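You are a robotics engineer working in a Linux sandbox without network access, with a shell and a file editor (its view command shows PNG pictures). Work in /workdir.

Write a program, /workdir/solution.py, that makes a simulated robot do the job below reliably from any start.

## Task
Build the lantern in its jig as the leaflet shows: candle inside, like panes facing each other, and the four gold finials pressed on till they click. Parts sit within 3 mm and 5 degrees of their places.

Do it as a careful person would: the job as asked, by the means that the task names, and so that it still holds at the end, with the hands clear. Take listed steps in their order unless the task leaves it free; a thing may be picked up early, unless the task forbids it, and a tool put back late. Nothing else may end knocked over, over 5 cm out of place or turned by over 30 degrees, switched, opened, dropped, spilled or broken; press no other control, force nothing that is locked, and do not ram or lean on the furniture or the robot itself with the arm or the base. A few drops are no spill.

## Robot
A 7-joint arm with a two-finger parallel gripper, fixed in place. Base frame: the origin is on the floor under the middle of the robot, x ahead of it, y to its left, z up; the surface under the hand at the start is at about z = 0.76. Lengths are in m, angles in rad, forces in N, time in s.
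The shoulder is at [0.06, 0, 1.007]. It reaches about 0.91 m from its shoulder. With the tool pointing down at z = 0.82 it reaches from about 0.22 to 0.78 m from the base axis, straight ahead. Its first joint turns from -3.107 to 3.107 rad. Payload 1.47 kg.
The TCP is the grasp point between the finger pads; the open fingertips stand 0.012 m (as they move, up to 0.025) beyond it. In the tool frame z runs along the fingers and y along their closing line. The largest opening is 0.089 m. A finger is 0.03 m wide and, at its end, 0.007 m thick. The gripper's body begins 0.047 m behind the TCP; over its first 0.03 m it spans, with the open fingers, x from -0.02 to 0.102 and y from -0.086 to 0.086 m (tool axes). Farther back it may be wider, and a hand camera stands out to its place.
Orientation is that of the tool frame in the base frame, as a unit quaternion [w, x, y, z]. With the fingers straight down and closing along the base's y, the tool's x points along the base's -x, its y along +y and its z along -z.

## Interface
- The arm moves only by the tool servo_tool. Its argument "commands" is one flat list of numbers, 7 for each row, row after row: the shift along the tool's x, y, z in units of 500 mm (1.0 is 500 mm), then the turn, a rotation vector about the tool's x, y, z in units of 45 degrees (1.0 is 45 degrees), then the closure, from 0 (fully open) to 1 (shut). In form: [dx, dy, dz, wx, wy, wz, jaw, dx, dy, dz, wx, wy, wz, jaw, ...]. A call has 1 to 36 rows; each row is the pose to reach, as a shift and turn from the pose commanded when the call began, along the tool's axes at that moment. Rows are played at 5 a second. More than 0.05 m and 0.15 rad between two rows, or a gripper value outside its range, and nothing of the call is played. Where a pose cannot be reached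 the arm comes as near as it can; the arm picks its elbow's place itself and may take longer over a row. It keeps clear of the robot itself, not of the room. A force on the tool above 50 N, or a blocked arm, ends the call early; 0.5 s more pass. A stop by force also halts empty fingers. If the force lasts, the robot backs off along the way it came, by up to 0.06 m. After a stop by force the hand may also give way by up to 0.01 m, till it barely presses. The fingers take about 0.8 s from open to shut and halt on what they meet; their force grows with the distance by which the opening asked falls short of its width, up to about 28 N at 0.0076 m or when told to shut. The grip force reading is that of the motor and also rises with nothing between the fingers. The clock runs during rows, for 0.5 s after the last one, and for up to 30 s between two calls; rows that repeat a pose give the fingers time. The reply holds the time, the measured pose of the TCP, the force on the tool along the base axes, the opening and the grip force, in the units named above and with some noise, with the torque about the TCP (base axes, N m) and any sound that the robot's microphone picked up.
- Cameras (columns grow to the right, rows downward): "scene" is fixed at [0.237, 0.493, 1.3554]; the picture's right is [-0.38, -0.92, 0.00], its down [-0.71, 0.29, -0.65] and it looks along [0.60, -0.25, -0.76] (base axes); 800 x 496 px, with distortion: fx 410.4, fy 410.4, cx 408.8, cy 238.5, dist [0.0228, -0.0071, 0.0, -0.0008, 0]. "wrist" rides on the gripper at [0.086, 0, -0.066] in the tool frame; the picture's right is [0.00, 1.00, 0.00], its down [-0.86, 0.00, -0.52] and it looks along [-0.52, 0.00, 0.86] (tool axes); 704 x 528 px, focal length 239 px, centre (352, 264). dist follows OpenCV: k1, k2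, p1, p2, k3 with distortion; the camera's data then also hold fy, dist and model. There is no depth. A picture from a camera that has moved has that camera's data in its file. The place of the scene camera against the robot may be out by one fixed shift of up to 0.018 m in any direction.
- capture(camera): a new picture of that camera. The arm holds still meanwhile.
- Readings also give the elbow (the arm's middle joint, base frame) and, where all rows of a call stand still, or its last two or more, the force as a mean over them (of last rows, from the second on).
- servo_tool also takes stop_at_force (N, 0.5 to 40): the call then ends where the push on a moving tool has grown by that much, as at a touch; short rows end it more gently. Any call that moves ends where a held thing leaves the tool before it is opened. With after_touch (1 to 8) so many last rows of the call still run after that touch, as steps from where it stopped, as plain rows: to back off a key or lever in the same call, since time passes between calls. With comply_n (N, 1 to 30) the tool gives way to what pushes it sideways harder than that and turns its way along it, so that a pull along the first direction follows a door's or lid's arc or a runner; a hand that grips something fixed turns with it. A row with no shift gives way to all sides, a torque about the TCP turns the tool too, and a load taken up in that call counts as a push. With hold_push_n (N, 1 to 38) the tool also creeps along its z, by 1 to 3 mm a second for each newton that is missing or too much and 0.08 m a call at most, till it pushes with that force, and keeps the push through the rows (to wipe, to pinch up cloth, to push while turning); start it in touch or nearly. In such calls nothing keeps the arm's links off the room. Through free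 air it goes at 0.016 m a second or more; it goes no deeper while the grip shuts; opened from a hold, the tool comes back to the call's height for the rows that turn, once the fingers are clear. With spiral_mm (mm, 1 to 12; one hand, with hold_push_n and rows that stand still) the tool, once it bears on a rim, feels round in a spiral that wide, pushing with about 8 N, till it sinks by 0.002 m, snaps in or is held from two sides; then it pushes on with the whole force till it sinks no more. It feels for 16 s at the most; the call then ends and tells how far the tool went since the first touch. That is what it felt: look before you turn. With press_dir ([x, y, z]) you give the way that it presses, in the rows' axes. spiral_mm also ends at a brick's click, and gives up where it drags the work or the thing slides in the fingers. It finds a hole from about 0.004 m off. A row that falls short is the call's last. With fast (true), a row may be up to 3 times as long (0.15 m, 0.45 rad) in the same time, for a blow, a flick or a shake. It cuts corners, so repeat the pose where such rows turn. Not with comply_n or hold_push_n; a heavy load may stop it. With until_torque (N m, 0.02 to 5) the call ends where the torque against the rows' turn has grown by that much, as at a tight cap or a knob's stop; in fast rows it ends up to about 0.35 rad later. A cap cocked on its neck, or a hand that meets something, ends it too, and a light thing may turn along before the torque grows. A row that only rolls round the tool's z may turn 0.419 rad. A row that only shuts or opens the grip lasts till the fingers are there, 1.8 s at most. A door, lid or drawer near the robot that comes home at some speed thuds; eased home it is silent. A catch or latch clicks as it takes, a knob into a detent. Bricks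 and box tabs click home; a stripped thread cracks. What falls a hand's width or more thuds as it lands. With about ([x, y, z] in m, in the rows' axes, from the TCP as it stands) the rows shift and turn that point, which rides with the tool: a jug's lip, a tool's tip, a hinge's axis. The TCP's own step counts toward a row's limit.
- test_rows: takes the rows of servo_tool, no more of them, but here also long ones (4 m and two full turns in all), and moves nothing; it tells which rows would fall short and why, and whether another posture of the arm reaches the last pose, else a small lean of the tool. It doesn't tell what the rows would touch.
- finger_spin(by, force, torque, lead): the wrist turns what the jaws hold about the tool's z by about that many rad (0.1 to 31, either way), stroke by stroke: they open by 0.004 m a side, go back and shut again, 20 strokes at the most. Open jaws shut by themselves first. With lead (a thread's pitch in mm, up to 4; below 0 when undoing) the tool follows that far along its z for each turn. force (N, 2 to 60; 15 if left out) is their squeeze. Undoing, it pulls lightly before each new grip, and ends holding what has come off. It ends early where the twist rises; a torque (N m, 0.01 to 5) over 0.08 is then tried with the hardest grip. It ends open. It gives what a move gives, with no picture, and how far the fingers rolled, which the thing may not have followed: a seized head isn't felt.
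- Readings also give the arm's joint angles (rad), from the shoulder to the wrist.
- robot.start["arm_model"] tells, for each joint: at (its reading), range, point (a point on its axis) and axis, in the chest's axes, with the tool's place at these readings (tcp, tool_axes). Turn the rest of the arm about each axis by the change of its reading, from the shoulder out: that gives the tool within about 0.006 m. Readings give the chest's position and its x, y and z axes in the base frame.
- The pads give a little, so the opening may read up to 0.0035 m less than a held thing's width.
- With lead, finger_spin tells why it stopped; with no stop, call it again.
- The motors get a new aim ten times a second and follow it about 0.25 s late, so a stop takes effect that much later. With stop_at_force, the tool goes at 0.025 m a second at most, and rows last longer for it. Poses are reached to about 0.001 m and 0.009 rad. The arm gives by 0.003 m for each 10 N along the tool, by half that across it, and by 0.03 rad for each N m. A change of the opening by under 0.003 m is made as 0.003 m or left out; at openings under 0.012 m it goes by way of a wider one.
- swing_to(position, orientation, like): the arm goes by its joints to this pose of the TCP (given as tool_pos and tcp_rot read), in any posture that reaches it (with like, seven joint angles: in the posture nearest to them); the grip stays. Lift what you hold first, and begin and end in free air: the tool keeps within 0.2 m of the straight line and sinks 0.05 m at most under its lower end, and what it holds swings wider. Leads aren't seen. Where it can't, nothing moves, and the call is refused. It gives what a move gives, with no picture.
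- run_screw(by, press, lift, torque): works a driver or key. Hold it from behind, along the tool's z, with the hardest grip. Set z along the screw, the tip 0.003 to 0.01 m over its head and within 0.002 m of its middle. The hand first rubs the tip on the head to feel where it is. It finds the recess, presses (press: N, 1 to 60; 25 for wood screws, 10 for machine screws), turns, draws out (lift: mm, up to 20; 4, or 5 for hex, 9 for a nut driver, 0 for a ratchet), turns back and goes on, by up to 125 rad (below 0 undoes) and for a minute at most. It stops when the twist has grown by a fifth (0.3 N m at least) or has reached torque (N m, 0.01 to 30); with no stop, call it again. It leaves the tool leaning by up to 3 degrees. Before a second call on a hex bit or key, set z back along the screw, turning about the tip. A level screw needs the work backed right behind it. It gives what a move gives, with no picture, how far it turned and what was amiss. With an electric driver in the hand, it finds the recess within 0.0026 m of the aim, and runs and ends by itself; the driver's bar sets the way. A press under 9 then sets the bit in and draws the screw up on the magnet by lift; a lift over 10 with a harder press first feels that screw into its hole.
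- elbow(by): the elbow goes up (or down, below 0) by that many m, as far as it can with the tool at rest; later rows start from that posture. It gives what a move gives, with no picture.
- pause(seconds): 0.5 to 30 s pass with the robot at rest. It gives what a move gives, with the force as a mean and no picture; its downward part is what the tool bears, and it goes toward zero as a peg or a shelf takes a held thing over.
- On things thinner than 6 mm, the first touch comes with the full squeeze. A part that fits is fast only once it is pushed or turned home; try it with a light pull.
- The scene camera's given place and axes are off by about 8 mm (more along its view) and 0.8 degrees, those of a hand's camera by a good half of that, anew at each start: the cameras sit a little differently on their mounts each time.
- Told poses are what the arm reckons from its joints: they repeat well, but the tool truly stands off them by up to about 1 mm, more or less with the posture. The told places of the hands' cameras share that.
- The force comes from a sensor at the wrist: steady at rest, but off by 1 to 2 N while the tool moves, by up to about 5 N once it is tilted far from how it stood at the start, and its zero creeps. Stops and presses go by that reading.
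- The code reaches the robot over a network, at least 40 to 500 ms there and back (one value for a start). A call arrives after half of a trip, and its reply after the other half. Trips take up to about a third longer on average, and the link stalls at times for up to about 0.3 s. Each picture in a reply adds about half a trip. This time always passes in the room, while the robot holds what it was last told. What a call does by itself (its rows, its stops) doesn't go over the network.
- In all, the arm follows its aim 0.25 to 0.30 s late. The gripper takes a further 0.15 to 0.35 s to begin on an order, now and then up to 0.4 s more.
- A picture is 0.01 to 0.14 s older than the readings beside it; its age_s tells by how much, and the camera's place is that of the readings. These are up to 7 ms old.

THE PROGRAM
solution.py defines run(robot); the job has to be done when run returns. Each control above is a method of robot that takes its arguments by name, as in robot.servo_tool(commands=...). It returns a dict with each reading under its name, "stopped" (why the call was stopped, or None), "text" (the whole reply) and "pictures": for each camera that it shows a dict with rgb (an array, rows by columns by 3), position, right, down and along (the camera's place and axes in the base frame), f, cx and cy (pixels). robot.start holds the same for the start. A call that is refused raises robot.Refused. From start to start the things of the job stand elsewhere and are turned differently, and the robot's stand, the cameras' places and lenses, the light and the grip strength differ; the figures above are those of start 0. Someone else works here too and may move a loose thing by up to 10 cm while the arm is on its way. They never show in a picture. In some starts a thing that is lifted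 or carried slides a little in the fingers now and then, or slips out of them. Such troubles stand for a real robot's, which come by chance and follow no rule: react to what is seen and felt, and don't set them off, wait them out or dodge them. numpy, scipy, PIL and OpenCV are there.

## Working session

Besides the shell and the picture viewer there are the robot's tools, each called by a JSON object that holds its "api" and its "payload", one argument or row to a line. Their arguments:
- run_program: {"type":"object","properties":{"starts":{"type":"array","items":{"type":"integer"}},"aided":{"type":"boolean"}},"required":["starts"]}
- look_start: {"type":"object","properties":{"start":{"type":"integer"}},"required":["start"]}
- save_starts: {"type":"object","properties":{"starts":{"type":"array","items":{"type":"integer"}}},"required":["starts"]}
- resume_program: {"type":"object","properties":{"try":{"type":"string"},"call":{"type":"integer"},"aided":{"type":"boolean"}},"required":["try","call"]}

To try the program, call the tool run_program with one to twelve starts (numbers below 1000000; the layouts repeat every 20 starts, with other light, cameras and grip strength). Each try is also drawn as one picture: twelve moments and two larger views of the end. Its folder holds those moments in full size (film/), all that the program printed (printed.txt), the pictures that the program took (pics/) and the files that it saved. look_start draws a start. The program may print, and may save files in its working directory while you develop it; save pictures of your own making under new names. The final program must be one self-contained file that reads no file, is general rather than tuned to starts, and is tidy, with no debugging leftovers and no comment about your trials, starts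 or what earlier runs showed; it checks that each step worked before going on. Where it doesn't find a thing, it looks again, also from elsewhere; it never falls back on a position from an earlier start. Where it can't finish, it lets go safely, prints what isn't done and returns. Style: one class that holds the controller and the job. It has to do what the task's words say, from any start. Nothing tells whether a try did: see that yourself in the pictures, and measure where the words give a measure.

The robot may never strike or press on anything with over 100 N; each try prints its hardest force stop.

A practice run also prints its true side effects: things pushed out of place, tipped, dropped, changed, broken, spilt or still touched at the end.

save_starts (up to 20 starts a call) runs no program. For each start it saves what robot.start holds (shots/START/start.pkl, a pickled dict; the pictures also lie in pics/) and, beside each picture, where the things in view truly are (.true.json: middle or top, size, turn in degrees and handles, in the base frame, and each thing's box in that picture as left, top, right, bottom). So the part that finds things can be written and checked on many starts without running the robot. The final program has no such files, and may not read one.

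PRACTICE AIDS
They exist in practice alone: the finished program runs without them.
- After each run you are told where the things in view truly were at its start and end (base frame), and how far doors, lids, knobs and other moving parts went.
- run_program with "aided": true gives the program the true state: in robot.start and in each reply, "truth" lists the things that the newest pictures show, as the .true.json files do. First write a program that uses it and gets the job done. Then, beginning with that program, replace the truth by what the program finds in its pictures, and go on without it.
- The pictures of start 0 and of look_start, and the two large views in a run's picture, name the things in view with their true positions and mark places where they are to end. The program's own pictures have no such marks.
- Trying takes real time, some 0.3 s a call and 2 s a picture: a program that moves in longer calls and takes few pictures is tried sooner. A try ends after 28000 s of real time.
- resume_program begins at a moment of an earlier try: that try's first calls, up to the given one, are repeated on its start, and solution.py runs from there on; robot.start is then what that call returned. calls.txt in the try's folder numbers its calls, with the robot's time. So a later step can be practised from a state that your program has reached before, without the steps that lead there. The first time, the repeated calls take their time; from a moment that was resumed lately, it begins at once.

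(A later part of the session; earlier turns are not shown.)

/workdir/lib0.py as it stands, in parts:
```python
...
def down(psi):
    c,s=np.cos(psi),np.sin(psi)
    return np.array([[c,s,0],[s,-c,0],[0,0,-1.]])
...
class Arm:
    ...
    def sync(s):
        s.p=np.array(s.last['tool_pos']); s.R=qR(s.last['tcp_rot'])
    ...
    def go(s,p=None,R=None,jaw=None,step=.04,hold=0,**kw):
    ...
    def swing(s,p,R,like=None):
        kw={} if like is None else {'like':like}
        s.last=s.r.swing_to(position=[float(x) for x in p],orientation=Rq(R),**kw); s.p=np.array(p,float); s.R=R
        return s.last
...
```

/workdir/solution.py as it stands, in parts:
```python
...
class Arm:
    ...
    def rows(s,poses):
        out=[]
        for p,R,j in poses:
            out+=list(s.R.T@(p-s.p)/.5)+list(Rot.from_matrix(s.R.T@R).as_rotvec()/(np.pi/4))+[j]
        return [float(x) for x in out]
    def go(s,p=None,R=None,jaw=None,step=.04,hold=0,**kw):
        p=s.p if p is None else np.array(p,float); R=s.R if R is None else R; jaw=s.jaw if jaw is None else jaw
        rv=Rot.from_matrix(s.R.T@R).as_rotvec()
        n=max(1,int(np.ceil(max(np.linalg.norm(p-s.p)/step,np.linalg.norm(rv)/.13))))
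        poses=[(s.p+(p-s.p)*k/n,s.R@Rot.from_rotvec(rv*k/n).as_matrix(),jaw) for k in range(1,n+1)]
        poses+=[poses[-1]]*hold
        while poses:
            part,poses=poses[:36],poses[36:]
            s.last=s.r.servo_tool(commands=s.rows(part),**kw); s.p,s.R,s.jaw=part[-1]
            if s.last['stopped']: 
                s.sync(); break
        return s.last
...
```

View /workdir/v/m.png

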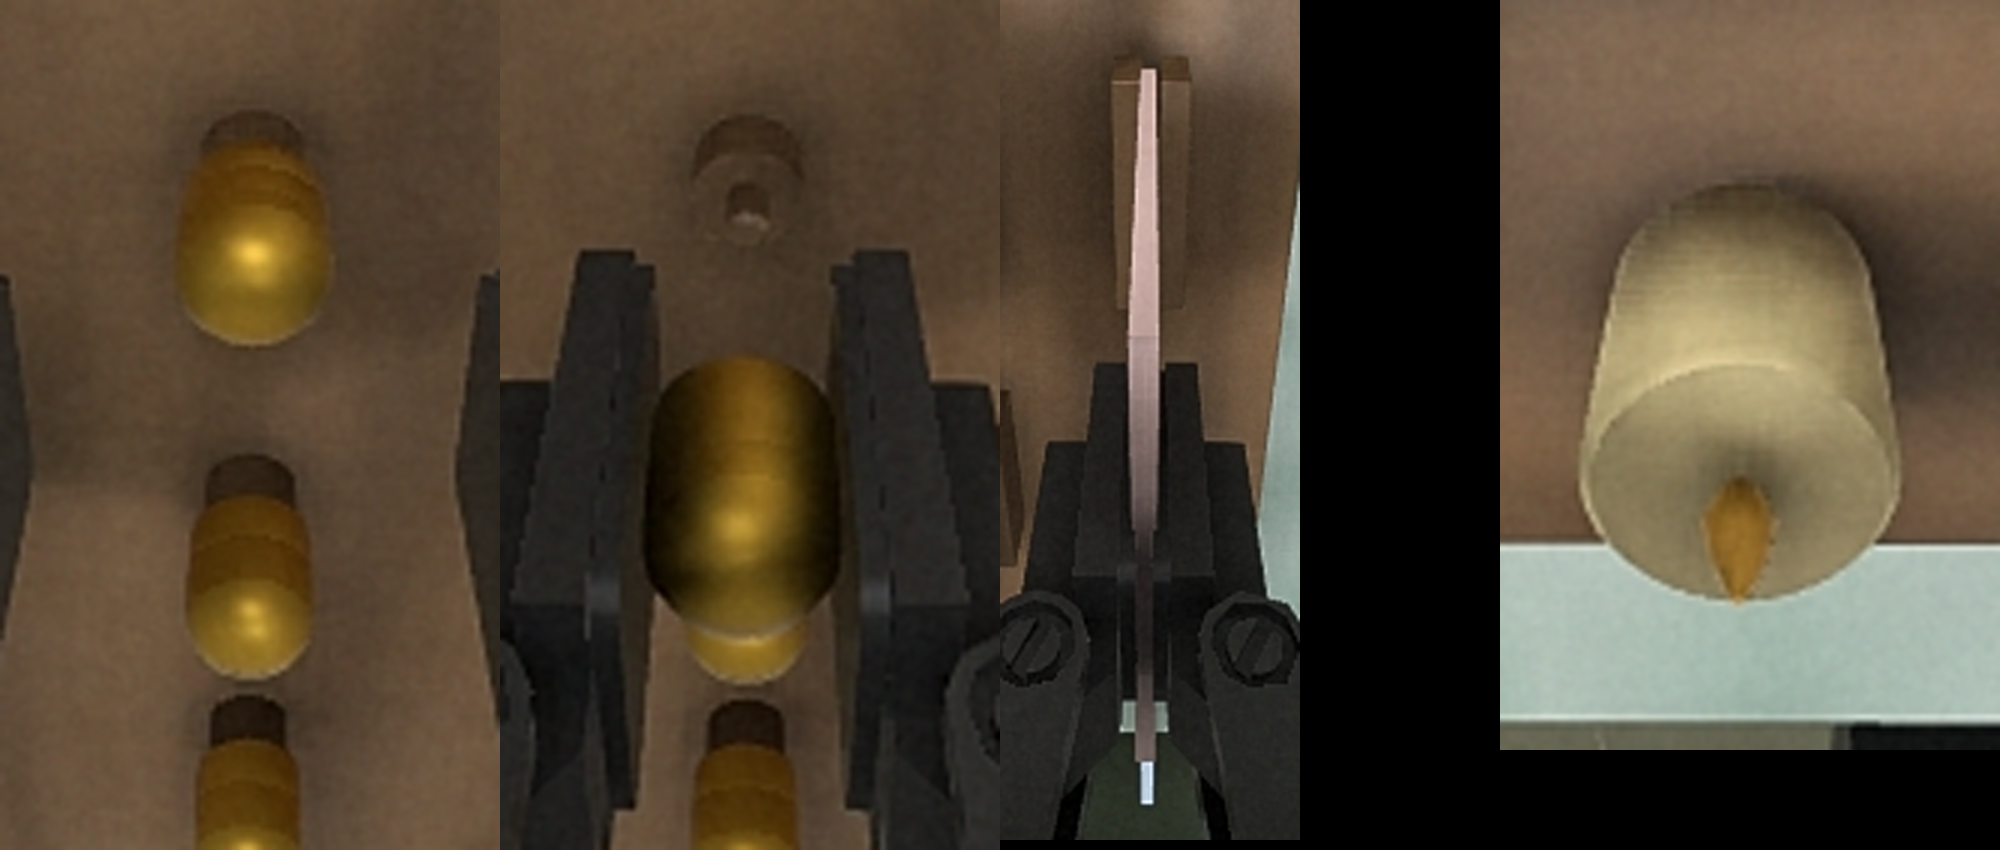

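```bash
cd /workdir; cat lib0.py > solution.py; cat >> solution.py <<'E'
def run(robot):
    a=Arm(robot); PI=np.pi
    def cap(name):
        o=robot.capture(camera='wrist'); a.log.append((name,o,a.last)); return o
    def say(tag):
        l=a.last; extra=[x for x in l['text'].split('\n') if not any(x.startswith(k) for k in ('t:','tool_pos','tcp_rot','wrist_f','torque','grip_w','grasp_f','joint','elbow','chest','mean f'))]
        print(tag,l['t'],l['tool_pos'],l.get('mean force',l['wrist_force']),l['torque'],l['grip_width'],(l['stopped'] or '')[:30],[e[:100] for e in extra if 'stopped in row' not in e])
    def jaw(w): return 1-w/.0887
    def psi(): return np.arctan2(a.R[1,0],a.R[0,0])
    def travel(xy,z,ps,j=None):
        if a.p[2]<z: a.go([a.p[0],a.p[1],z])
        p0=a.p.copy(); p1=np.r_[xy,p0[2]]; s0=psi(); n=int(abs(ps-s0)/2.5)+1
        for k in range(1,n+1): a.go(p0+(p1-p0)*k/n,down(s0+(ps-s0)*k/n),jaw=j)
        if a.p[2]>z: a.go(np.r_[xy,z])
    def z(v,**kw): return a.go([a.p[0],a.p[1],v],**kw)
    def find(name,near):
        T=[t for t in a.log[-1][1]['truth'] if name in t['name']]
        t=min(T,key=lambda t:np.linalg.norm(np.array(t['centre'][:2])-near)); 
        if np.linalg.norm(np.array(t['centre'][:2])-near)>.002 or t['tilt'] or abs(t['yaw']+90)>1: print('MOVED',t,near)
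        return np.array(t['centre'][:2])
    def held(name):
        T=[t for t in a.log[-1][1]['truth'] if name in t['name']]
        t=min(T,key=lambda t:np.linalg.norm(np.array(t['centre'])-a.p)); print('   held',np.round((t['centre']-a.p)*1e3,1),t['yaw'],t['tilt'])
    try:
        a.swing([.45,.03,1.12],down(0),like=[0.07,-.2,0,1.9,0,1.5,.07]); o=cap('survey')
        F=np.array([t for t in o['truth'] if 'foot' in t['name']][0]['centre'][:2])
        for i,(dx,dy,zz,ps,tilt) in enumerate([(0,0,.95,0,(0,0)),(-.04,.06,.97,0,(.35,0)),(-.04,-.06,.97,0,(-.35,0)),(-.02,-.02,.95,PI/2,(0,0)),(.03,-.04,.95,2.4,(0,0)),(.02,.02,.95,-PI/2,(0,0)),(.03,.04,.95,-2.4,(0,0))]):
            a.go(R=down(psi())); travel(F+[dx,dy],zz,ps); a.go(R=a.R@Rot.from_rotvec([*tilt,0]).as_matrix()); cap(f'cal{i}')
        a.go(R=down(psi()))
        travel(F+[0,.25],1.05,0); cap('left'); travel(F+[0,-.22],1.05,0); cap('right')
        # candle
        c=F+[-.075,.175]; travel(c,1.0,0); cap('candle_far'); c=find('candle',c); travel(c,.9,0,jaw(.07)); cap('candle_look'); c=find('candle',c); travel(c,.9,0); z(.842); cap('candle_pre'); a.go(jaw=1,hold=4); say('grip candle'); cap('candle_grip'); held('candle')
        travel(F,.92,0); z(.875); cap('candle_hover'); held('candle'); z(.868); z(.85,step=.001,stop_at_force=4); say('candle down'); cap('candle_in'); a.go(jaw=jaw(.06),hold=3); z(.92); cap('candle_done')
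        for i,(src,dst) in enumerate([((.04,.295),(1,1)),((.04,.365),(1,-1)),((-.035,.295),(-1,1)),((-.035,.365),(-1,-1))]):
            c=F+src; travel(c,1.0,0,jaw(.04)); z(.965); cap(f'post{i}_look'); c=find('post',c); travel(c,.965,0); z(.9); cap(f'post{i}_pre'); a.go(jaw=1,hold=4); say('grip post'); cap(f'post{i}_grip'); held('post')
            z(.92,step=.007); travel(F+np.array(dst)*.048,1.05,0); z(.935); cap(f'post{i}_hover'); held('post'); z(.924); z(.905,step=.001,stop_at_force=5); say('post down')
            if a.p[2]>.913:
                a.go(hold=1,hold_push_n=10,spiral_mm=3); a.sync(); say('spiral')
            cap(f'post{i}_in'); held('post'); a.go(jaw=jaw(.036),hold=3); z(1.0); cap(f'post{i}_done')
        for i,(src,dst,ps) in enumerate([((.08,-.175),(1,0),PI/2),((.02,-.175),(0,1),0),((.08,-.295),(0,-1),0),((.02,-.295),(-1,0),PI/2)]):
            c=F+src; travel(c,1.0,PI/2,jaw(.025)); z(.94); cap(f'pane{i}_look'); c=find('pane',c); travel(c,.94,PI/2); z(.895); cap(f'pane{i}_pre'); a.go(jaw=1,hold=4); say('grip pane'); cap(f'pane{i}_grip'); held('pane')
            z(.93,step=.01); travel(F+np.array(dst)*.048,1.055,ps); z(1.035); cap(f'pane{i}_hover'); held('pane'); z(1.022); z(1.0,step=.001,stop_at_force=4); say('pane in'); cap(f'pane{i}_enter')
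            if not a.last['stopped']:
                z(.925,step=.004,stop_at_force=5); say('pane mid'); z(.912,step=.001,stop_at_force=5); say('pane down')
            cap(f'pane{i}_in'); held('pane'); a.go(jaw=jaw(.02),hold=3); z(1.0); cap(f'pane{i}_done')
        c=F+[.045,.175]; travel(c,1.0,PI/2,jaw(.045)); cap('frame_far'); c=find('frame',c); travel(c,.92,PI/2); cap('frame_look'); c=find('frame',c); travel(c,.92,PI/2); z(.858); cap('frame_pre'); a.go(jaw=1,hold=4); say('grip frame'); cap('frame_grip'); held('frame')
        z(.88,step=.007); travel(F,1.02,PI/2); z(1.0); cap('frame_hover'); held('frame'); z(.994); z(.967,step=.001,stop_at_force=6); say('frame down'); cap('frame_in'); held('frame'); a.go(jaw=jaw(.04),hold=3); z(1.03); cap('frame_done')
        for i,dst in enumerate([(1,1),(1,-1),(-1,1),(-1,-1)]):
            c=F+[-.05,-.14-.062*i]; travel(c,1.03,-PI/2,jaw(.036)); z(.885); cap(f'fin{i}_look'); c=find('finial',c); travel(c,.885,-PI/2); z(.838); cap(f'fin{i}_pre'); a.go(jaw=1,hold=4); say('grip fin'); cap(f'fin{i}_grip'); held('finial')
            z(.855,step=.006); travel(F+np.array(dst)*.048,1.03,-PI/2); z(.985); cap(f'fin{i}_hover'); held('finial'); z(.974); z(.955,step=.001,stop_at_force=5); say('fin touch'); cap(f'fin{i}_touch'); held('finial')
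            for k in range(8):
                z(a.p[2]-.001,hold=2); say('  fin press')
                if a.last['wrist_force'][2]>24: break
            cap(f'fin{i}_in'); held('finial'); z(a.p[2]+.006); say('relax'); a.go(jaw=jaw(.036),hold=3); z(1.03); cap(f'fin{i}_done')
    finally:
        pickle.dump(a.log,open('caps.pkl','wb'))
E
cp solution.py aided1.py
```

```text
(no output)
```

{"api": "run_program", "payload": {
  "starts": [0],
  "aided": true
}}

```text
start 0: the program ran to its end; ended at 522 s after 364 calls; force stops 0; side effects: none; picture: runs/006_start0/film.png
truly, at the start (base frame, m): battery candle middle [0.345, 0.245, 0.832], turned -90.0 degrees; grooved post middle [0.385, 0.435, 0.866], turned -90.0 degrees; grooved post middle [0.385, 0.365, 0.866], turned -90.0 degrees; grooved post middle [0.46, 0.435, 0.866], turned -90.0 degrees; grooved post middle [0.46, 0.365, 0.866], turned -90.0 degrees; pink lantern pane middle [0.5, -0.105, 0.848], turned -90.0 degrees; blue lantern pane middle [0.5, -0.225, 0.848], turned -90.0 degrees; blue lantern pane middle [0.44, -0.105, 0.848], turned -90.0 degrees; pink lantern pane middle [0.44, -0.225, 0.848], turned -90.0 degrees; lantern top frame middle [0.465, 0.245, 0.83], turned -90.0 degrees; gilt finial middle [0.37, -0.07, 0.818], turned -90.0 degrees; gilt finial middle [0.37, -0.132, 0.818], turned -90.0 degrees; gilt finial middle [0.37, -0.194, 0.818], turned -90.0 degrees; gilt finial middle [0.37, -0.256, 0.818], turned -90.0 degrees; lantern foot middle [0.42, 0.07, 0.811], turned -90.0 degrees; lantern work board middle [0.42, 0.07, 0.792], turned -90.0 degrees
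truly, at the end (base frame, m): grooved post middle [0.372, 0.022, 0.874], turned -89.0 degrees; grooved post middle [0.372, 0.118, 0.874], turned -90.0 degrees; grooved post middle [0.468, 0.022, 0.874], turned -89.0 degrees; grooved post middle [0.468, 0.118, 0.874], turned -91.0 degrees; pink lantern pane middle [0.468, 0.07, 0.87], turned -90.0 degrees; blue lantern pane middle [0.421, 0.022, 0.87], turned -180.0 degrees; blue lantern pane middle [0.42, 0.118, 0.87], turned -180.0 degrees; pink lantern pane middle [0.372, 0.07, 0.87], turned -90.0 degrees; lantern top frame middle [0.421, 0.071, 0.944], turned -90.0 degrees; gilt finial middle [0.468, 0.118, 0.942], turned -90.0 degrees; gilt finial middle [0.468, 0.022, 0.942], turned -90.0 degrees; gilt finial middle [0.372, 0.118, 0.942], turned -90.0 degrees; gilt finial middle [0.372, 0.022, 0.942], turned -90.0 degrees; lantern foot middle [0.42, 0.07, 0.811], turned -90.0 degrees; lantern work board middle [0.42, 0.07, 0.792], turned -90.0 degrees; sponge middle [0.7, 0.095, 0.776]
truly, parts that move: drying box door turns from 0 (shut) to 110 (open) degrees: 0 at the start, 0 to 0 on the way, 0 at the end; drying box knob turns from -35 (shut) to 35 (open) degrees: -35 at the start, -35 to -35 on the way, -35 at the end
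.14] [-0.02, -0.01, -0.02] 0.018  []
   held [  1.3  -1.3 -12.1] -90.0 0
relax 439.4 [0.4679, 0.0221, 0.9612] [0.4, 0.0, 2.3] [-0.03, -0.03, -0.01] 0.018  []
grip fin 452.0 [0.3695, -0.194, 0.8382] [1.0, 0.0, 0.19] [0.02, 0.0, -0.02] 0.018  []
   held [ -1.   0. -19.] -90.0 1
   held [ -1.   0. -20.] -90.0 0
fin touch 464.7 [0.3719, 0.1184, 0.9613] [0.1, 0.0, 0.5] [-0.01, 0.02, -0.02] 0.018 stopped in row 17: the force o []
   held [  0.1  -0.4 -19.3] -90.0 1
  fin press 466.6 [0.3716, 0.1176, 0.9616] [0.23, 0.48, 2.27] [-0.03, 0.03, -0.02] 0.018  []
  fin press 467.9 [0.372, 0.1177, 0.9615] [-0.07, 0.52, 4.19] [-0.02, 0.05, -0.02] 0.018  []
  fin press 469.4 [0.3719, 0.1184, 0.9614] [0.1, 0.05, 5.9] [-0.03, 0.05, -0.02] 0.018  []
  fin press 470.7 [0.3727, 0.1181, 0.9611] [-0.47, 0.1, 7.62] [0.0, 0.08, -0.03] 0.018  []
  fin press 472.1 [0.3728, 0.1179, 0.961] [-0.36, 0.33, 9.26] [-0.03, 0.05, -0.02] 0.018  []
  fin press 473.5 [0.3731, 0.1179, 0.9609] [-0.56, 0.32, 10.97] [0.01, 0.02, -0.02] 0.018  []
  fin press 474.9 [0.3729, 0.1182, 0.9606] [-0.31, 0.04, 12.2] [-0.05, 0.04, -0.01] 0.018  []
  fin press 476.3 [0.3733, 0.1181, 0.96] [-0.59, 0.22, 11.97] [-0.04, 0.02, -0.02] 0.018  []
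   held [  1.1  -0.4 -11.3] -90.0 0
relax 477.7 [0.3713, 0.118, 0.9607] [0.5, 0.4, 2.7] [-0.04, -0.01, -0.02] 0.018  []
grip fin 492.6 [0.3693, -0.2562, 0.8386] [1.96, 0.4, -0.09] [-0.02, -0.02, -0.02] 0.018  []
   held [ -1.   0. -19.] -90.0 2
   held [ -1.  -0. -20.] -90.0 1
fin touch 505.0 [0.3723, 0.0217, 0.9622] [0.1, 0.1, 0.5] [-0.03, 0.03, -0.02] 0.018 stopped in row 17: the force o []
   held [ -0.3   0.3 -20.2] -90.0 1
  fin press 506.7 [0.3715, 0.0212, 0.9621] [0.47, 0.61, 2.02] [-0.07, 0.04, -0.01] 0.018  []
  fin press 508.1 [0.372, 0.0213, 0.962] [0.39, 0.49, 3.96] [-0.01, 0.03, -0.02] 0.018  []
  fin press 509.5 [0.3727, 0.0211, 0.962] [-0.26, 0.39, 5.81] [-0.01, 0.08, -0.02] 0.018  []
  fin press 510.9 [0.3728, 0.0214, 0.9619] [-0.25, 0.1, 7.47] [-0.06, 0.06, -0.01] 0.018  []
  fin press 512.2 [0.373, 0.021, 0.9618] [-0.18, 0.6, 9.02] [0.0, 0.05, -0.02] 0.018  []
  fin press 513.6 [0.3735, 0.0214, 0.9616] [-0.35, 0.42, 10.38] [-0.07, 0.06, -0.01] 0.018  []
  fin press 515.1 [0.3734, 0.0214, 0.9616] [-0.25, 0.44, 10.68] [-0.08, 0.1, -0.01] 0.018  []
  fin press 516.4 [0.3733, 0.0213, 0.9614] [-0.17, 0.5, 12.08] [-0.06, 0.08, -0.01] 0.018  []
   held [  0.7  -0.7 -12.2] -90.0 0
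relax 517.9 [0.3722, 0.0214, 0.9618] [0.8, 0.4, 3.9] [-0.07, 0.01, -0.02] 0.018  []
```

```bash
cd /workdir; head -95 runs/006_start0/printed.txt | cut -c1-190
```

```text
grip candle 69.1 [0.3448, 0.245, 0.8423] [0.17, -0.11, 0.1] [0.0, 0.03, -0.01] 0.038  []
   held [  0.   0. -10.] -90.0 0
   held [ -1.   0. -10.] -90.0 0
candle down 78.6 [0.4202, 0.0702, 0.8583] [0.2, -0.1, 0.7] [0.0, 0.05, 0.0] 0.038 stopped in row 14: the force o []
grip post 92.5 [0.4594, 0.365, 0.8997] [0.26, 0.12, -0.1] [-0.03, -0.01, -0.01] 0.0159  []
   held [  0.   0. -33.] -90.0 0
   held [  1.   0. -34.] -90.0 0
post down 105.8 [0.468, 0.118, 0.9079] [-0.1, -0.1, 0.4] [0.02, 0.04, -0.01] 0.0159 stopped in row 20: the force o []
   held [  0.    0.  -32.9] -90.0 0
grip post 120.2 [0.4587, 0.4344, 0.9011] [0.29, 0.16, 0.0] [-0.01, 0.04, 0.0] 0.0159  []
   held [  0.   0. -33.] -90.0 0
   held [  1.   0. -36.] -90.0 0
post down 133.9 [0.4676, 0.022, 0.9092] [-0.1, 0.0, 0.2] [-0.02, 0.04, 0.01] 0.0159 stopped in row 18: the force o []
   held [  1.4   0.  -34.2] -90.0 0
grip post 147.5 [0.3846, 0.3642, 0.9004] [0.4, -0.04, -0.07] [0.05, 0.05, -0.01] 0.0159  []
   held [  0.  -1. -33.] -90.0 0
   held [  0.  -1. -34.] -90.0 0
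post down 160.5 [0.3723, 0.1176, 0.9082] [0.2, -0.1, 0.4] [0.01, 0.03, 0.0] 0.0159 stopped in row 20: the force o []
   held [  0.7   0.4 -33.2] -90.0 0
grip post 173.2 [0.3842, 0.4353, 0.8987] [0.4, 0.05, 0.0] [0.03, 0.05, 0.0] 0.0159  []
   held [  0.   0. -33.] -90.0 0
   held [  0.   0. -31.] -90.0 0
post down 187.1 [0.3722, 0.0223, 0.9067] [-0.9, -0.1, 3.4] [0.01, 0.11, 0.0] 0.0159  []
   held [  1.   0. -30.] -90.0 0
grip pane 201.7 [0.4997, -0.1051, 0.8959] [0.5, -0.06, -0.14] [0.0, 0.04, -0.01] 0.0029  []
   held [  0.   0. -47.] -90.0 0
   held [ -1.   0. -48.] -90.0 0
pane in 214.7 [0.4685, 0.0705, 1.0] [0.4, -0.1, -0.5] [0.02, 0.05, -0.01] 0.0029  []
pane mid 219.6 [0.4679, 0.0704, 0.925] [0.4, -0.1, -0.1] [0.03, 0.02, -0.01] 0.0029  []
pane down 222.9 [0.4686, 0.0703, 0.918] [0.1, 0.0, 0.5] [0.03, 0.06, -0.01] 0.0029 stopped in row 13: the force o []
   held [ -0.6  -0.3 -48. ] -90.0 0
grip pane 235.1 [0.4393, -0.1052, 0.8952] [1.31, -0.26, -0.06] [0.08, -0.08, -0.05] 0.0029  []
   held [ -1.   0. -47.] -90.0 0
   held [ -1.  -0. -47.] -180.0 0
pane in 250.0 [0.4194, 0.1176, 1.0002] [0.5, -0.2, -0.4] [0.05, 0.07, -0.01] 0.0029  []
pane mid 255.0 [0.4195, 0.1182, 0.9244] [0.3, -0.1, -0.3] [0.04, 0.02, 0.0] 0.0029  []
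pane down 258.4 [0.4196, 0.1185, 0.9171] [0.4, -0.2, 0.4] [0.01, 0.13, 0.0] 0.0029 stopped in row 13: the force o []
   held [  0.4  -0.5 -47.1] -180.0 0
grip pane 272.3 [0.4989, -0.2261, 0.8959] [1.29, -0.18, -0.07] [0.05, -0.07, -0.01] 0.0029  []
   held [ -1.   0. -47.] -90.0 1
   held [  0.  -1. -48.] 180.0 0
pane in 286.9 [0.4188, 0.0221, 0.9995] [0.3, -0.1, -0.4] [0.02, 0.04, -0.01] 0.0029  []
pane mid 291.9 [0.4192, 0.0218, 0.9246] [0.4, -0.1, -0.3] [0.03, 0.05, -0.01] 0.0029  []
pane down 295.2 [0.4198, 0.0219, 0.9178] [0.3, -0.1, 0.7] [0.02, 0.12, -0.01] 0.0029 stopped in row 12: the force o []
   held [  1.2   0.1 -47.8] 180.0 0
grip pane 309.0 [0.4396, -0.2252, 0.8945] [0.33, -0.04, -0.04] [0.03, 0.02, -0.01] 0.0029  []
   held [  0.   0. -47.] -90.0 0
   held [ -1.  -0. -46.] -90.0 0
pane in 322.8 [0.3716, 0.0691, 0.9999] [0.3, 0.0, -0.4] [0.01, 0.03, -0.01] 0.0029  []
pane mid 327.8 [0.372, 0.0699, 0.9244] [0.4, -0.3, -0.2] [0.05, 0.06, 0.0] 0.0029  []
pane down 331.0 [0.3725, 0.0697, 0.9166] [0.0, -0.3, 0.7] [0.05, 0.05, 0.0] 0.0029 stopped in row 13: the force o []
   held [ -0.5   0.3 -46.6] -90.0 0
grip frame 345.5 [0.4651, 0.2445, 0.8579] [0.44, -0.17, 0.01] [0.03, 0.07, 0.01] 0.0139  []
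   held [  0.   0. -28.] -90.0 0
   held [ -1.   0. -28.] -90.0 0
frame down 358.4 [0.4198, 0.0701, 0.9787] [0.6, -0.1, -0.9] [0.04, 0.06, 0.0] 0.0139 stopped in row 21: the force o []
   held [ -0.8  -0.1 -28.7] -90.0 1
grip fin 376.1 [0.3695, -0.0702, 0.838] [0.58, 0.09, 0.25] [-0.01, 0.04, -0.01] 0.018  []
   held [ -1.   0. -19.] -89.0 0
   held [ -2.  -0. -20.] -89.0 0
fin touch 388.7 [0.4677, 0.1178, 0.9617] [0.3, -0.1, 0.9] [0.01, 0.02, -0.02] 0.018 stopped in row 18: the force o []
   held [  0.3   0.2 -19.7] -89.0 0
  fin press 390.5 [0.4672, 0.1182, 0.9617] [0.69, -0.12, 2.28] [0.0, 0.01, -0.02] 0.018  []
  fin press 391.9 [0.4677, 0.1181, 0.9616] [0.51, -0.24, 4.02] [0.01, 0.03, -0.02] 0.018  []
  fin press 393.2 [0.468, 0.1181, 0.9615] [0.27, -0.08, 5.75] [0.0, 0.02, -0.03] 0.018  []
  fin press 394.6 [0.4679, 0.1179, 0.9615] [0.41, 0.04, 7.32] [-0.01, 0.04, -0.03] 0.018  []
  fin press 396.0 [0.4685, 0.1181, 0.9613] [-0.18, -0.23, 9.12] [0.0, 0.05, -0.02] 0.018  []
  fin press 397.4 [0.4689, 0.118, 0.9613] [-0.38, -0.05, 10.62] [0.02, 0.05, -0.02] 0.018  []
  fin press 398.7 [0.4688, 0.1182, 0.9611] [-0.26, -0.21, 12.1] [-0.02, 0.03, -0.03] 0.018  []
  fin press 400.2 [0.4693, 0.1183, 0.96] [-0.54, 0.02, 12.1] [0.02, 0.07, -0.02] 0.018  []
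   held [  1.3   0.2 -11.7] -89.0 0
relax 401.5 [0.467, 0.1182, 0.9602] [0.7, 0.3, 2.7] [-0.01, 0.0, -0.03] 0.018  []
grip fin 414.2 [0.3695, -0.1317, 0.8386] [2.31, 0.18, 0.29] [0.03, -0.04, -0.02] 0.018  []
   held [ -1.   0. -19.] -90.0 2
   held [ -2.  -0. -21.] -90.0 2
fin touch 426.7 [0.4677, 0.0223, 0.9621] [0.4, 0.1, 0.5] [0.0, 0.02, -0.02] 0.018 stopped in row 18: the force o []
   held [ -0.7  -0.3 -20.1] -90.0 1
  fin press 428.4 [0.4672, 0.0224, 0.9621] [0.49, -0.17, 2.14] [0.0, 0.05, -0.02] 0.018  []
  fin press 429.8 [0.4677, 0.0225, 0.962] [0.39, -0.03, 4.08] [0.01, 0.0, -0.03] 0.018  []
  fin press 431.2 [0.468, 0.0223, 0.9619] [0.33, 0.29, 5.63] [-0.04, 0.06, -0.03] 0.018  []
  fin press 432.5 [0.4678, 0.022, 0.9619] [0.26, 0.48, 7.19] [0.0, 0.02, -0.02] 0.018  []
  fin press 433.9 [0.4686, 0.0223, 0.9617] [-0.04, 0.04, 8.79] [-0.01, 0.04, -0.02] 0.018  []
  fin press 435.3 [0.4689, 0.022, 0.9616] [-0.34, 0.4, 10.3] [-0.01, 0.05, -0.02] 0.018  []
  fin press 436.7 [0.4689, 0.022, 0.9615] [-0.1, 0.37, 11.52] [-0.04, 0.01, -0.03] 0.018  []
  fin press 438.1 [0.4688, 0.022, 0.9609] [-0.16, 0.24, 12.14] [-0.02, -0.01, -0.02] 0.018  []
   held [  1.3  -1.3 -12.1] -90.0 0
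relax 439.4 [0.4679, 0.0221, 0.9612] [0.4, 0.0, 2.3] [-0.03, -0.03, -0.01] 0.018  []
grip fin 452.0 [0.3695, -0.194, 0.8382] [1.0, 0.0, 0.19] [0.02, 0.0, -0.02] 0.018  []
   held [ -1.   0. -19.] -90.0 1
   held [ -1.   0. -20.] -90.0 0
fin touch 464.7 [0.3719, 0.1184, 0.9613] [0.1, 0.0, 0.5] [-0.01, 0.02, -0.02] 0.018 stopped in row 17: the force o []
   held [  0.1  -0.4 -19.3] -90.0 1
  fin press 466.6 [0.3716, 0.1176, 0.9616] [0.23, 0.48, 2.27] [-0.03, 0.03, -0.02] 0.018  []
  fin press 467.9 [0.372, 0.1177, 0.9615] [-0.07, 0.52, 4.19] [-0.02, 0.05, -0.02] 0.018  []
  fin press 469.4 [0.3719, 0.1184, 0.9614] [0.1, 0.05, 5.9] [-0.03, 0.05, -0.02] 0.018  []
```

View /workdir/runs/006_start0/film.png

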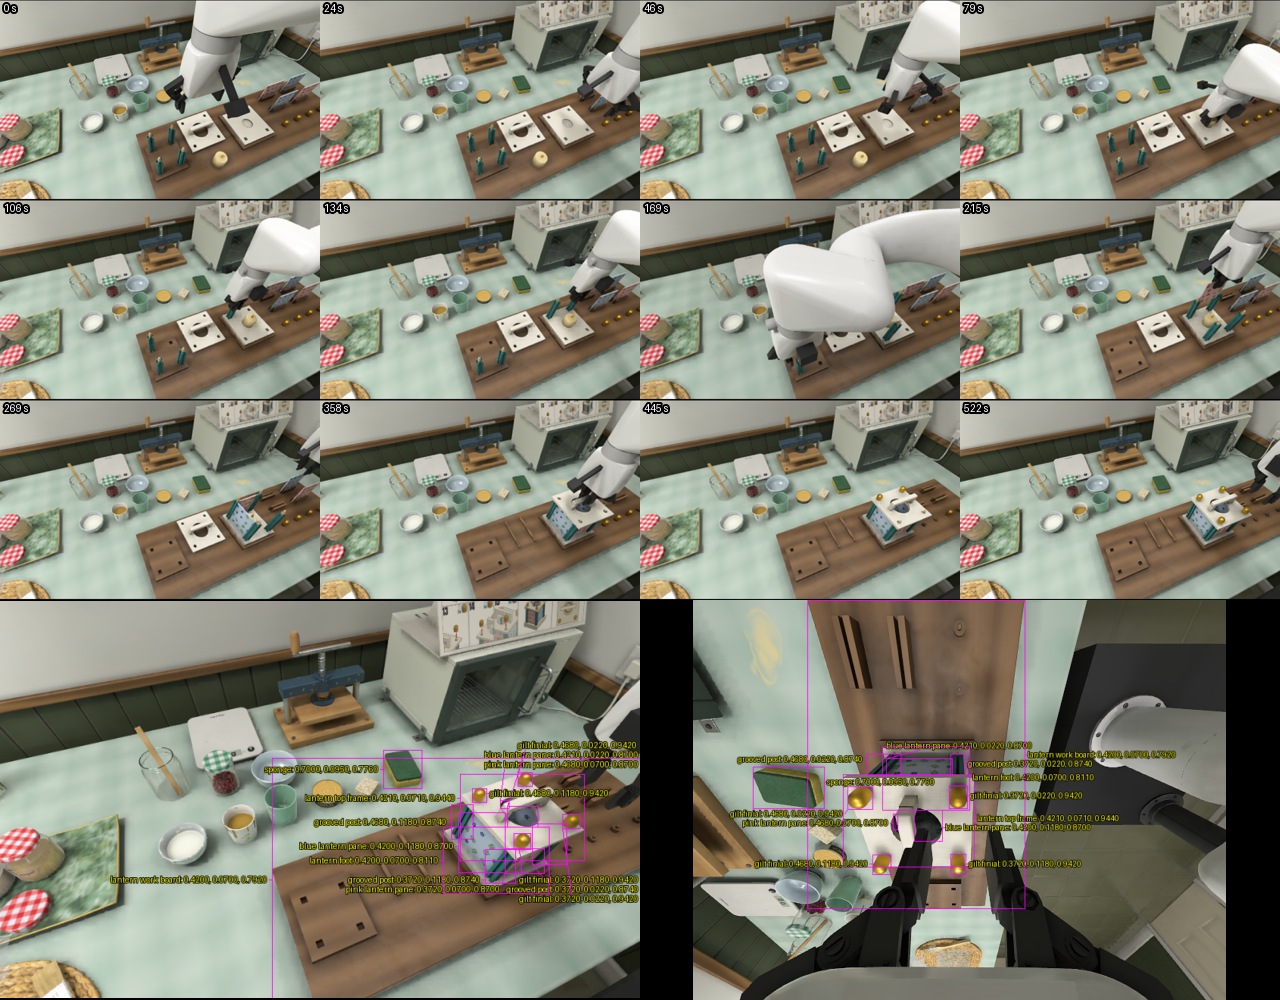

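```bash
cd /workdir; tail -3 runs/006_start0/calls.txt; cat lib0.py > solution.py; cat >> solution.py <<'E'
def run(robot):
    a=Arm.__new__(Arm); a.r=robot; a.log=[]; a.jaw=.6; a.last=robot.pause(seconds=.5); a.sync(); PI=np.pi
    a.R=down(-PI/2)
    def say(tag):
        l=a.last; extra=[x for x in l['text'].split('\n') if not any(x.startswith(k) for k in ('t:','tool_pos','tcp_rot','wrist_f','torque','grip_w','grasp_f','joint','elbow','chest','mean f'))]
        print(tag,l['t'],l['tool_pos'],l.get('mean force',l['wrist_force']),l['torque'],l['grip_width'],extra,[k for k in l if 'sound' in k or 'hear' in k])
    def z(v,**kw): return a.go([a.p[0],a.p[1],v],**kw)
    F=np.array([.42,.07])
    for i,dst in enumerate([(1,1),(1,-1),(-1,1),(-1,-1)]):
        a.go(np.r_[F+np.array(dst)*.048,1.01],jaw=1,hold=3); z(.985); z(.97,step=.001,stop_at_force=3); say('touch')
        if i==0:
            for k in range(14):
                z(a.p[2]-.0015,hold=2); say('  press')
                if a.last['wrist_force'][2]>30: break
        elif i==1:
            z(a.p[2]-.025,step=.001,stop_at_force=28); say('stopforce')
        elif i==2:
            a.go(hold=8,hold_push_n=25); say('holdpush'); a.sync(); a.R=down(-PI/2)
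        else:
            z(a.p[2]-.014,step=.001); say('plain')
        z(.99,step=.004); z(.982); z(.97,step=.001,stop_at_force=3); say('touch again'); z(1.01)
        o=robot.capture(camera='scene'); print([t['centre'] for t in o['truth'] if 'finial' in t['name']])
    z(1.1)
E
```

```text
362 520.3 s servo_tool
363 521.6 s servo_tool
364 521.9 s capture
```

{"api": "resume_program", "payload": {
  "try": "006_start0",
  "call": 363,
  "aided": true
}}

```text
start 0: the program ran to its end; ended at 607 s after 51 calls; force stops 0; side effects: none; picture: runs/007_start0/film.png
truly, at the start (base frame, m): battery candle middle [0.345, 0.245, 0.832], turned -90.0 degrees; grooved post middle [0.385, 0.435, 0.866], turned -90.0 degrees; grooved post middle [0.385, 0.365, 0.866], turned -90.0 degrees; grooved post middle [0.46, 0.435, 0.866], turned -90.0 degrees; grooved post middle [0.46, 0.365, 0.866], turned -90.0 degrees; pink lantern pane middle [0.5, -0.105, 0.848], turned -90.0 degrees; blue lantern pane middle [0.5, -0.225, 0.848], turned -90.0 degrees; blue lantern pane middle [0.44, -0.105, 0.848], turned -90.0 degrees; pink lantern pane middle [0.44, -0.225, 0.848], turned -90.0 degrees; lantern top frame middle [0.465, 0.245, 0.83], turned -90.0 degrees; gilt finial middle [0.37, -0.07, 0.818], turned -90.0 degrees; gilt finial middle [0.37, -0.132, 0.818], turned -90.0 degrees; gilt finial middle [0.37, -0.194, 0.818], turned -90.0 degrees; gilt finial middle [0.37, -0.256, 0.818], turned -90.0 degrees; lantern foot middle [0.42, 0.07, 0.811], turned -90.0 degrees; lantern work board middle [0.42, 0.07, 0.792], turned -90.0 degrees
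truly, at the end (base frame, m): battery candle middle [0.421, 0.07, 0.848], turned -90.0 degrees; grooved post middle [0.373, 0.022, 0.874], turned -90.0 degrees; grooved post middle [0.373, 0.118, 0.874], turned -90.0 degrees; grooved post middle [0.469, 0.022, 0.874], turned -90.0 degrees; grooved post middle [0.469, 0.118, 0.874], turned -90.0 degrees; pink lantern pane middle [0.468, 0.07, 0.87], turned -90.0 degrees; blue lantern pane middle [0.422, 0.022, 0.87], turned -180.0 degrees; blue lantern pane middle [0.421, 0.118, 0.87], turned 180.0 degrees; pink lantern pane middle [0.372, 0.07, 0.87], turned -90.0 degrees; lantern top frame middle [0.42, 0.07, 0.944], turned -90.0 degrees; gilt finial middle [0.469, 0.118, 0.941], turned -89.0 degrees; gilt finial middle [0.469, 0.022, 0.941], turned -91.0 degrees; gilt finial middle [0.373, 0.118, 0.941], turned -90.0 degrees; gilt finial middle [0.373, 0.022, 0.941], turned -91.0 degrees; lantern foot middle [0.421, 0.07, 0.811], turned -90.0 degrees; lantern work board middle [0.42, 0.07, 0.792], turned -90.0 degrees
truly, parts that move: drying box door turns from 0 (shut) to 110 (open) degrees: 0 at the start, 0 to 0 on the way, 0 at the end; drying box knob turns from -35 (shut) to 35 (open) degrees: -35 at the start, -35 to -35 on the way, -35 at the end
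 555.1 [0.4685, 0.1183, 0.976] [0.3, 0.0, 0.2] [-0.01, 0.05, -0.01] 0.0 ["stopped in row 10: the force on the tool changed by as much as was asked; the commanded pose now lies on the row's line, as far along as the tool got"] []
[[0.469, 0.118, 0.941], [0.468, 0.022, 0.942], [0.373, 0.118, 0.942], [0.372, 0.022, 0.942]]
touch 562.4 [0.4681, 0.0217, 0.977] [0.5, 0.3, 0.2] [-0.06, 0.05, -0.01] 0.0 ["stopped in row 11: the force on the tool changed by as much as was asked; the commanded pose now lies on the row's line, as far along as the tool got"] []
stopforce 567.5 [0.4735, 0.0213, 0.9759] [0.3, 0.2, 1.8] [-0.02, 0.06, -0.02] 0.0 ['heard: snap', "stopped in row 22: the force on the tool changed by as much as was asked; the commanded pose now lies on the row's line, as far along as the tool got"] ['heard']
touch again 572.8 [0.4728, 0.0221, 0.9762] [0.0, 0.4, 0.6] [-0.04, 0.0, 0.0] 0.0 ["stopped in row 10: the force on the tool changed by as much as was asked; the commanded pose now lies on the row's line, as far along as the tool got"] []
[[0.469, 0.118, 0.941], [0.469, 0.022, 0.941], [0.372, 0.118, 0.942], [0.372, 0.022, 0.942]]
touch 580.4 [0.3725, 0.1178, 0.9772] [0.4, 0.2, 0.6] [-0.04, 0.06, -0.01] 0.0 ["stopped in row 12: the force on the tool changed by as much as was asked; the commanded pose now lies on the row's line, as far along as the tool got"] []
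holdpush 583.0 [0.3761, 0.1185, 0.9753] [-0.82, -0.03, 20.83] [-0.08, 0.13, -0.01] 0.0 ['heard: snap'] ['heard']
touch again 587.1 [0.3748, 0.1187, 0.976] [0.3, 0.0, 1.0] [-0.02, 0.06, -0.02] 0.0 ["stopped in row 4: the force on the tool changed by as much as was asked; the commanded pose now lies on the row's line, as far along as the tool got"] []
[[0.469, 0.118, 0.941], [0.469, 0.022, 0.941], [0.373, 0.118, 0.941], [0.372, 0.022, 0.942]]
touch 594.5 [0.372, 0.0221, 0.9773] [0.3, 0.3, 0.8] [-0.03, 0.06, -0.01] 0.0 ["stopped in row 11: the force on the tool changed by as much as was asked; the commanded pose now lies on the row's line, as far along as the tool got"] []
plain 598.3 [0.3756, 0.0223, 0.9755] [-0.9, 0.3, 19.4] [-0.06, 0.11, -0.01] 0.0 ['heard: snap'] ['heard']
touch again 604.4 [0.3726, 0.022, 0.9761] [0.6, 0.2, 0.3] [-0.04, 0.1, -0.02] 0.0 ["stopped in row 10: the force on the tool changed by as much as was asked; the commanded pose now lies on the row's line, as far along as the tool got"] []
[[0.469, 0.118, 0.941], [0.469, 0.022, 0.941], [0.373, 0.118, 0.941], [0.373, 0.022, 0.941]]
```

```bash
cd /workdir; head -17 runs/007_start0/printed.txt | cut -c1-150
```

```text
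touch 529.1 [0.4688, 0.1184, 0.9771] [0.4, 0.4, 0.3] [-0.07, 0.08, -0.02] 0.0 ["stopped in row 11: the force on the tool changed by as much as was ask
  press 530.5 [0.4683, 0.1182, 0.9769] [0.58, 0.44, 3.0] [-0.03, 0.03, -0.01] 0.0 [] []
  press 531.9 [0.4691, 0.1183, 0.977] [0.03, 0.22, 5.28] [-0.05, 0.08, -0.02] 0.0 [] []
  press 533.2 [0.4689, 0.1181, 0.9769] [0.17, 0.48, 6.78] [0.0, 0.08, -0.01] 0.0 [] []
  press 534.8 [0.4695, 0.1188, 0.9766] [-0.26, 0.07, 10.05] [-0.05, 0.08, -0.02] 0.0 [] []
  press 536.1 [0.4702, 0.1186, 0.9766] [-0.28, 0.24, 11.81] [-0.07, 0.07, -0.01] 0.0 [] []
  press 537.5 [0.4701, 0.1188, 0.9766] [-0.33, 0.14, 13.36] [-0.05, 0.1, -0.01] 0.0 [] []
  press 538.9 [0.4699, 0.1186, 0.9756] [-0.48, 0.24, 15.25] [-0.04, 0.07, -0.01] 0.0 ['heard: snap'] ['heard']
  press 540.3 [0.4703, 0.1189, 0.9756] [-0.6, 0.07, 16.63] [-0.09, 0.06, -0.01] 0.0 [] []
  press 541.7 [0.4711, 0.1185, 0.9754] [-0.7, 0.35, 19.74] [-0.07, 0.12, -0.01] 0.0 [] []
  press 543.1 [0.4711, 0.1185, 0.9753] [-0.71, 0.25, 21.36] [-0.04, 0.13, -0.02] 0.0 [] []
  press 544.5 [0.472, 0.1192, 0.9754] [-0.99, 0.05, 24.46] [-0.11, 0.08, 0.0] 0.0 [] []
  press 545.9 [0.4721, 0.1191, 0.9754] [-1.03, -0.09, 26.14] [-0.05, 0.11, 0.0] 0.0 [] []
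  press 547.3 [0.4731, 0.1189, 0.9756] [-1.49, 0.07, 29.29] [-0.08, 0.12, -0.01] 0.0 [] []
  press 548.6 [0.473, 0.119, 0.9756] [-1.29, -0.05, 30.94] [-0.08, 0.11, 0.0] 0.0 [] []
touch again 555.1 [0.4685, 0.1183, 0.976] [0.3, 0.0, 0.2] [-0.01, 0.05, -0.01] 0.0 ["stopped in row 10: the force on the tool changed by as much as wa
[[0.469, 0.118, 0.941], [0.468, 0.022, 0.942], [0.373, 0.118, 0.942], [0.372, 0.022, 0.942]]
```

```bash
cd /workdir; python3 - <<'E'
s=open('aided1.py').read()
old=s[s.index("            for k in range(8):"):s.index("    finally:")]
new='''            a.go(jaw=jaw(.036),hold=3); z(.995); cap(f'fin{i}_set'); a.go(jaw=1,hold=3); z(.98); z(.97,step=.001,stop_at_force=3); z(a.p[2]-.013,step=.001); say('press'); z(.99,step=.005); z(1.03,jaw=jaw(.036)); cap(f'fin{i}_done')
'''
s=s.replace(old,new)
s=s.replace("s.last=s.r.servo_tool(commands=s.rows(part),**kw); s.p,s.R,s.jaw=part[-1]","s.last=s.r.servo_tool(commands=s.rows(part),**kw); s.p,s.R,s.jaw=part[-1]\n            if 'heard' in s.last or (s.last['stopped'] and 'as was asked' not in s.last['stopped']): print('!!!',s.last['t'],s.last.get('heard'),s.last['stopped'],s.last['tool_pos'],s.last['grip_width'],s.last['grasp_force'])")
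s=s.replace("print('   held',np.round((t['centre']-a.p)*1e3,1),t['yaw'],t['tilt'])","print('   held',a.log[-1][0],np.round((t['centre']-a.p)*1e3,1),t['yaw'],t['tilt'],a.last['grip_width'],a.last['grasp_force'])")
s=s.replace("        t=min(T,key=lambda t:np.linalg.norm(np.array(t['centre'])-a.p))","        if not T: print('   held: none'); return\n        t=min(T,key=lambda t:np.linalg.norm(np.array(t['centre'])-a.p))")
s=s.replace("        t=min(T,key=lambda t:np.linalg.norm(np.array(t['centre'][:2])-near)); ","        if not T: print('MOVED unseen',name); return near\n        t=min(T,key=lambda t:np.linalg.norm(np.array(t['centre'][:2])-near)); ")
s=s.replace("pickle.dump(a.log,open('caps.pkl','wb'))","pickle.dump(a.log,open('caps.pkl','wb')); print('END')")
open('solution.py','w').write(s); open('aided2.py','w').write(s)
E
df -h /workdir | tail -1; du -sh runs/006_start0
```

```text
/dev/vda        252G  1.7G   80G   3% /
172M	runs/006_start0
```

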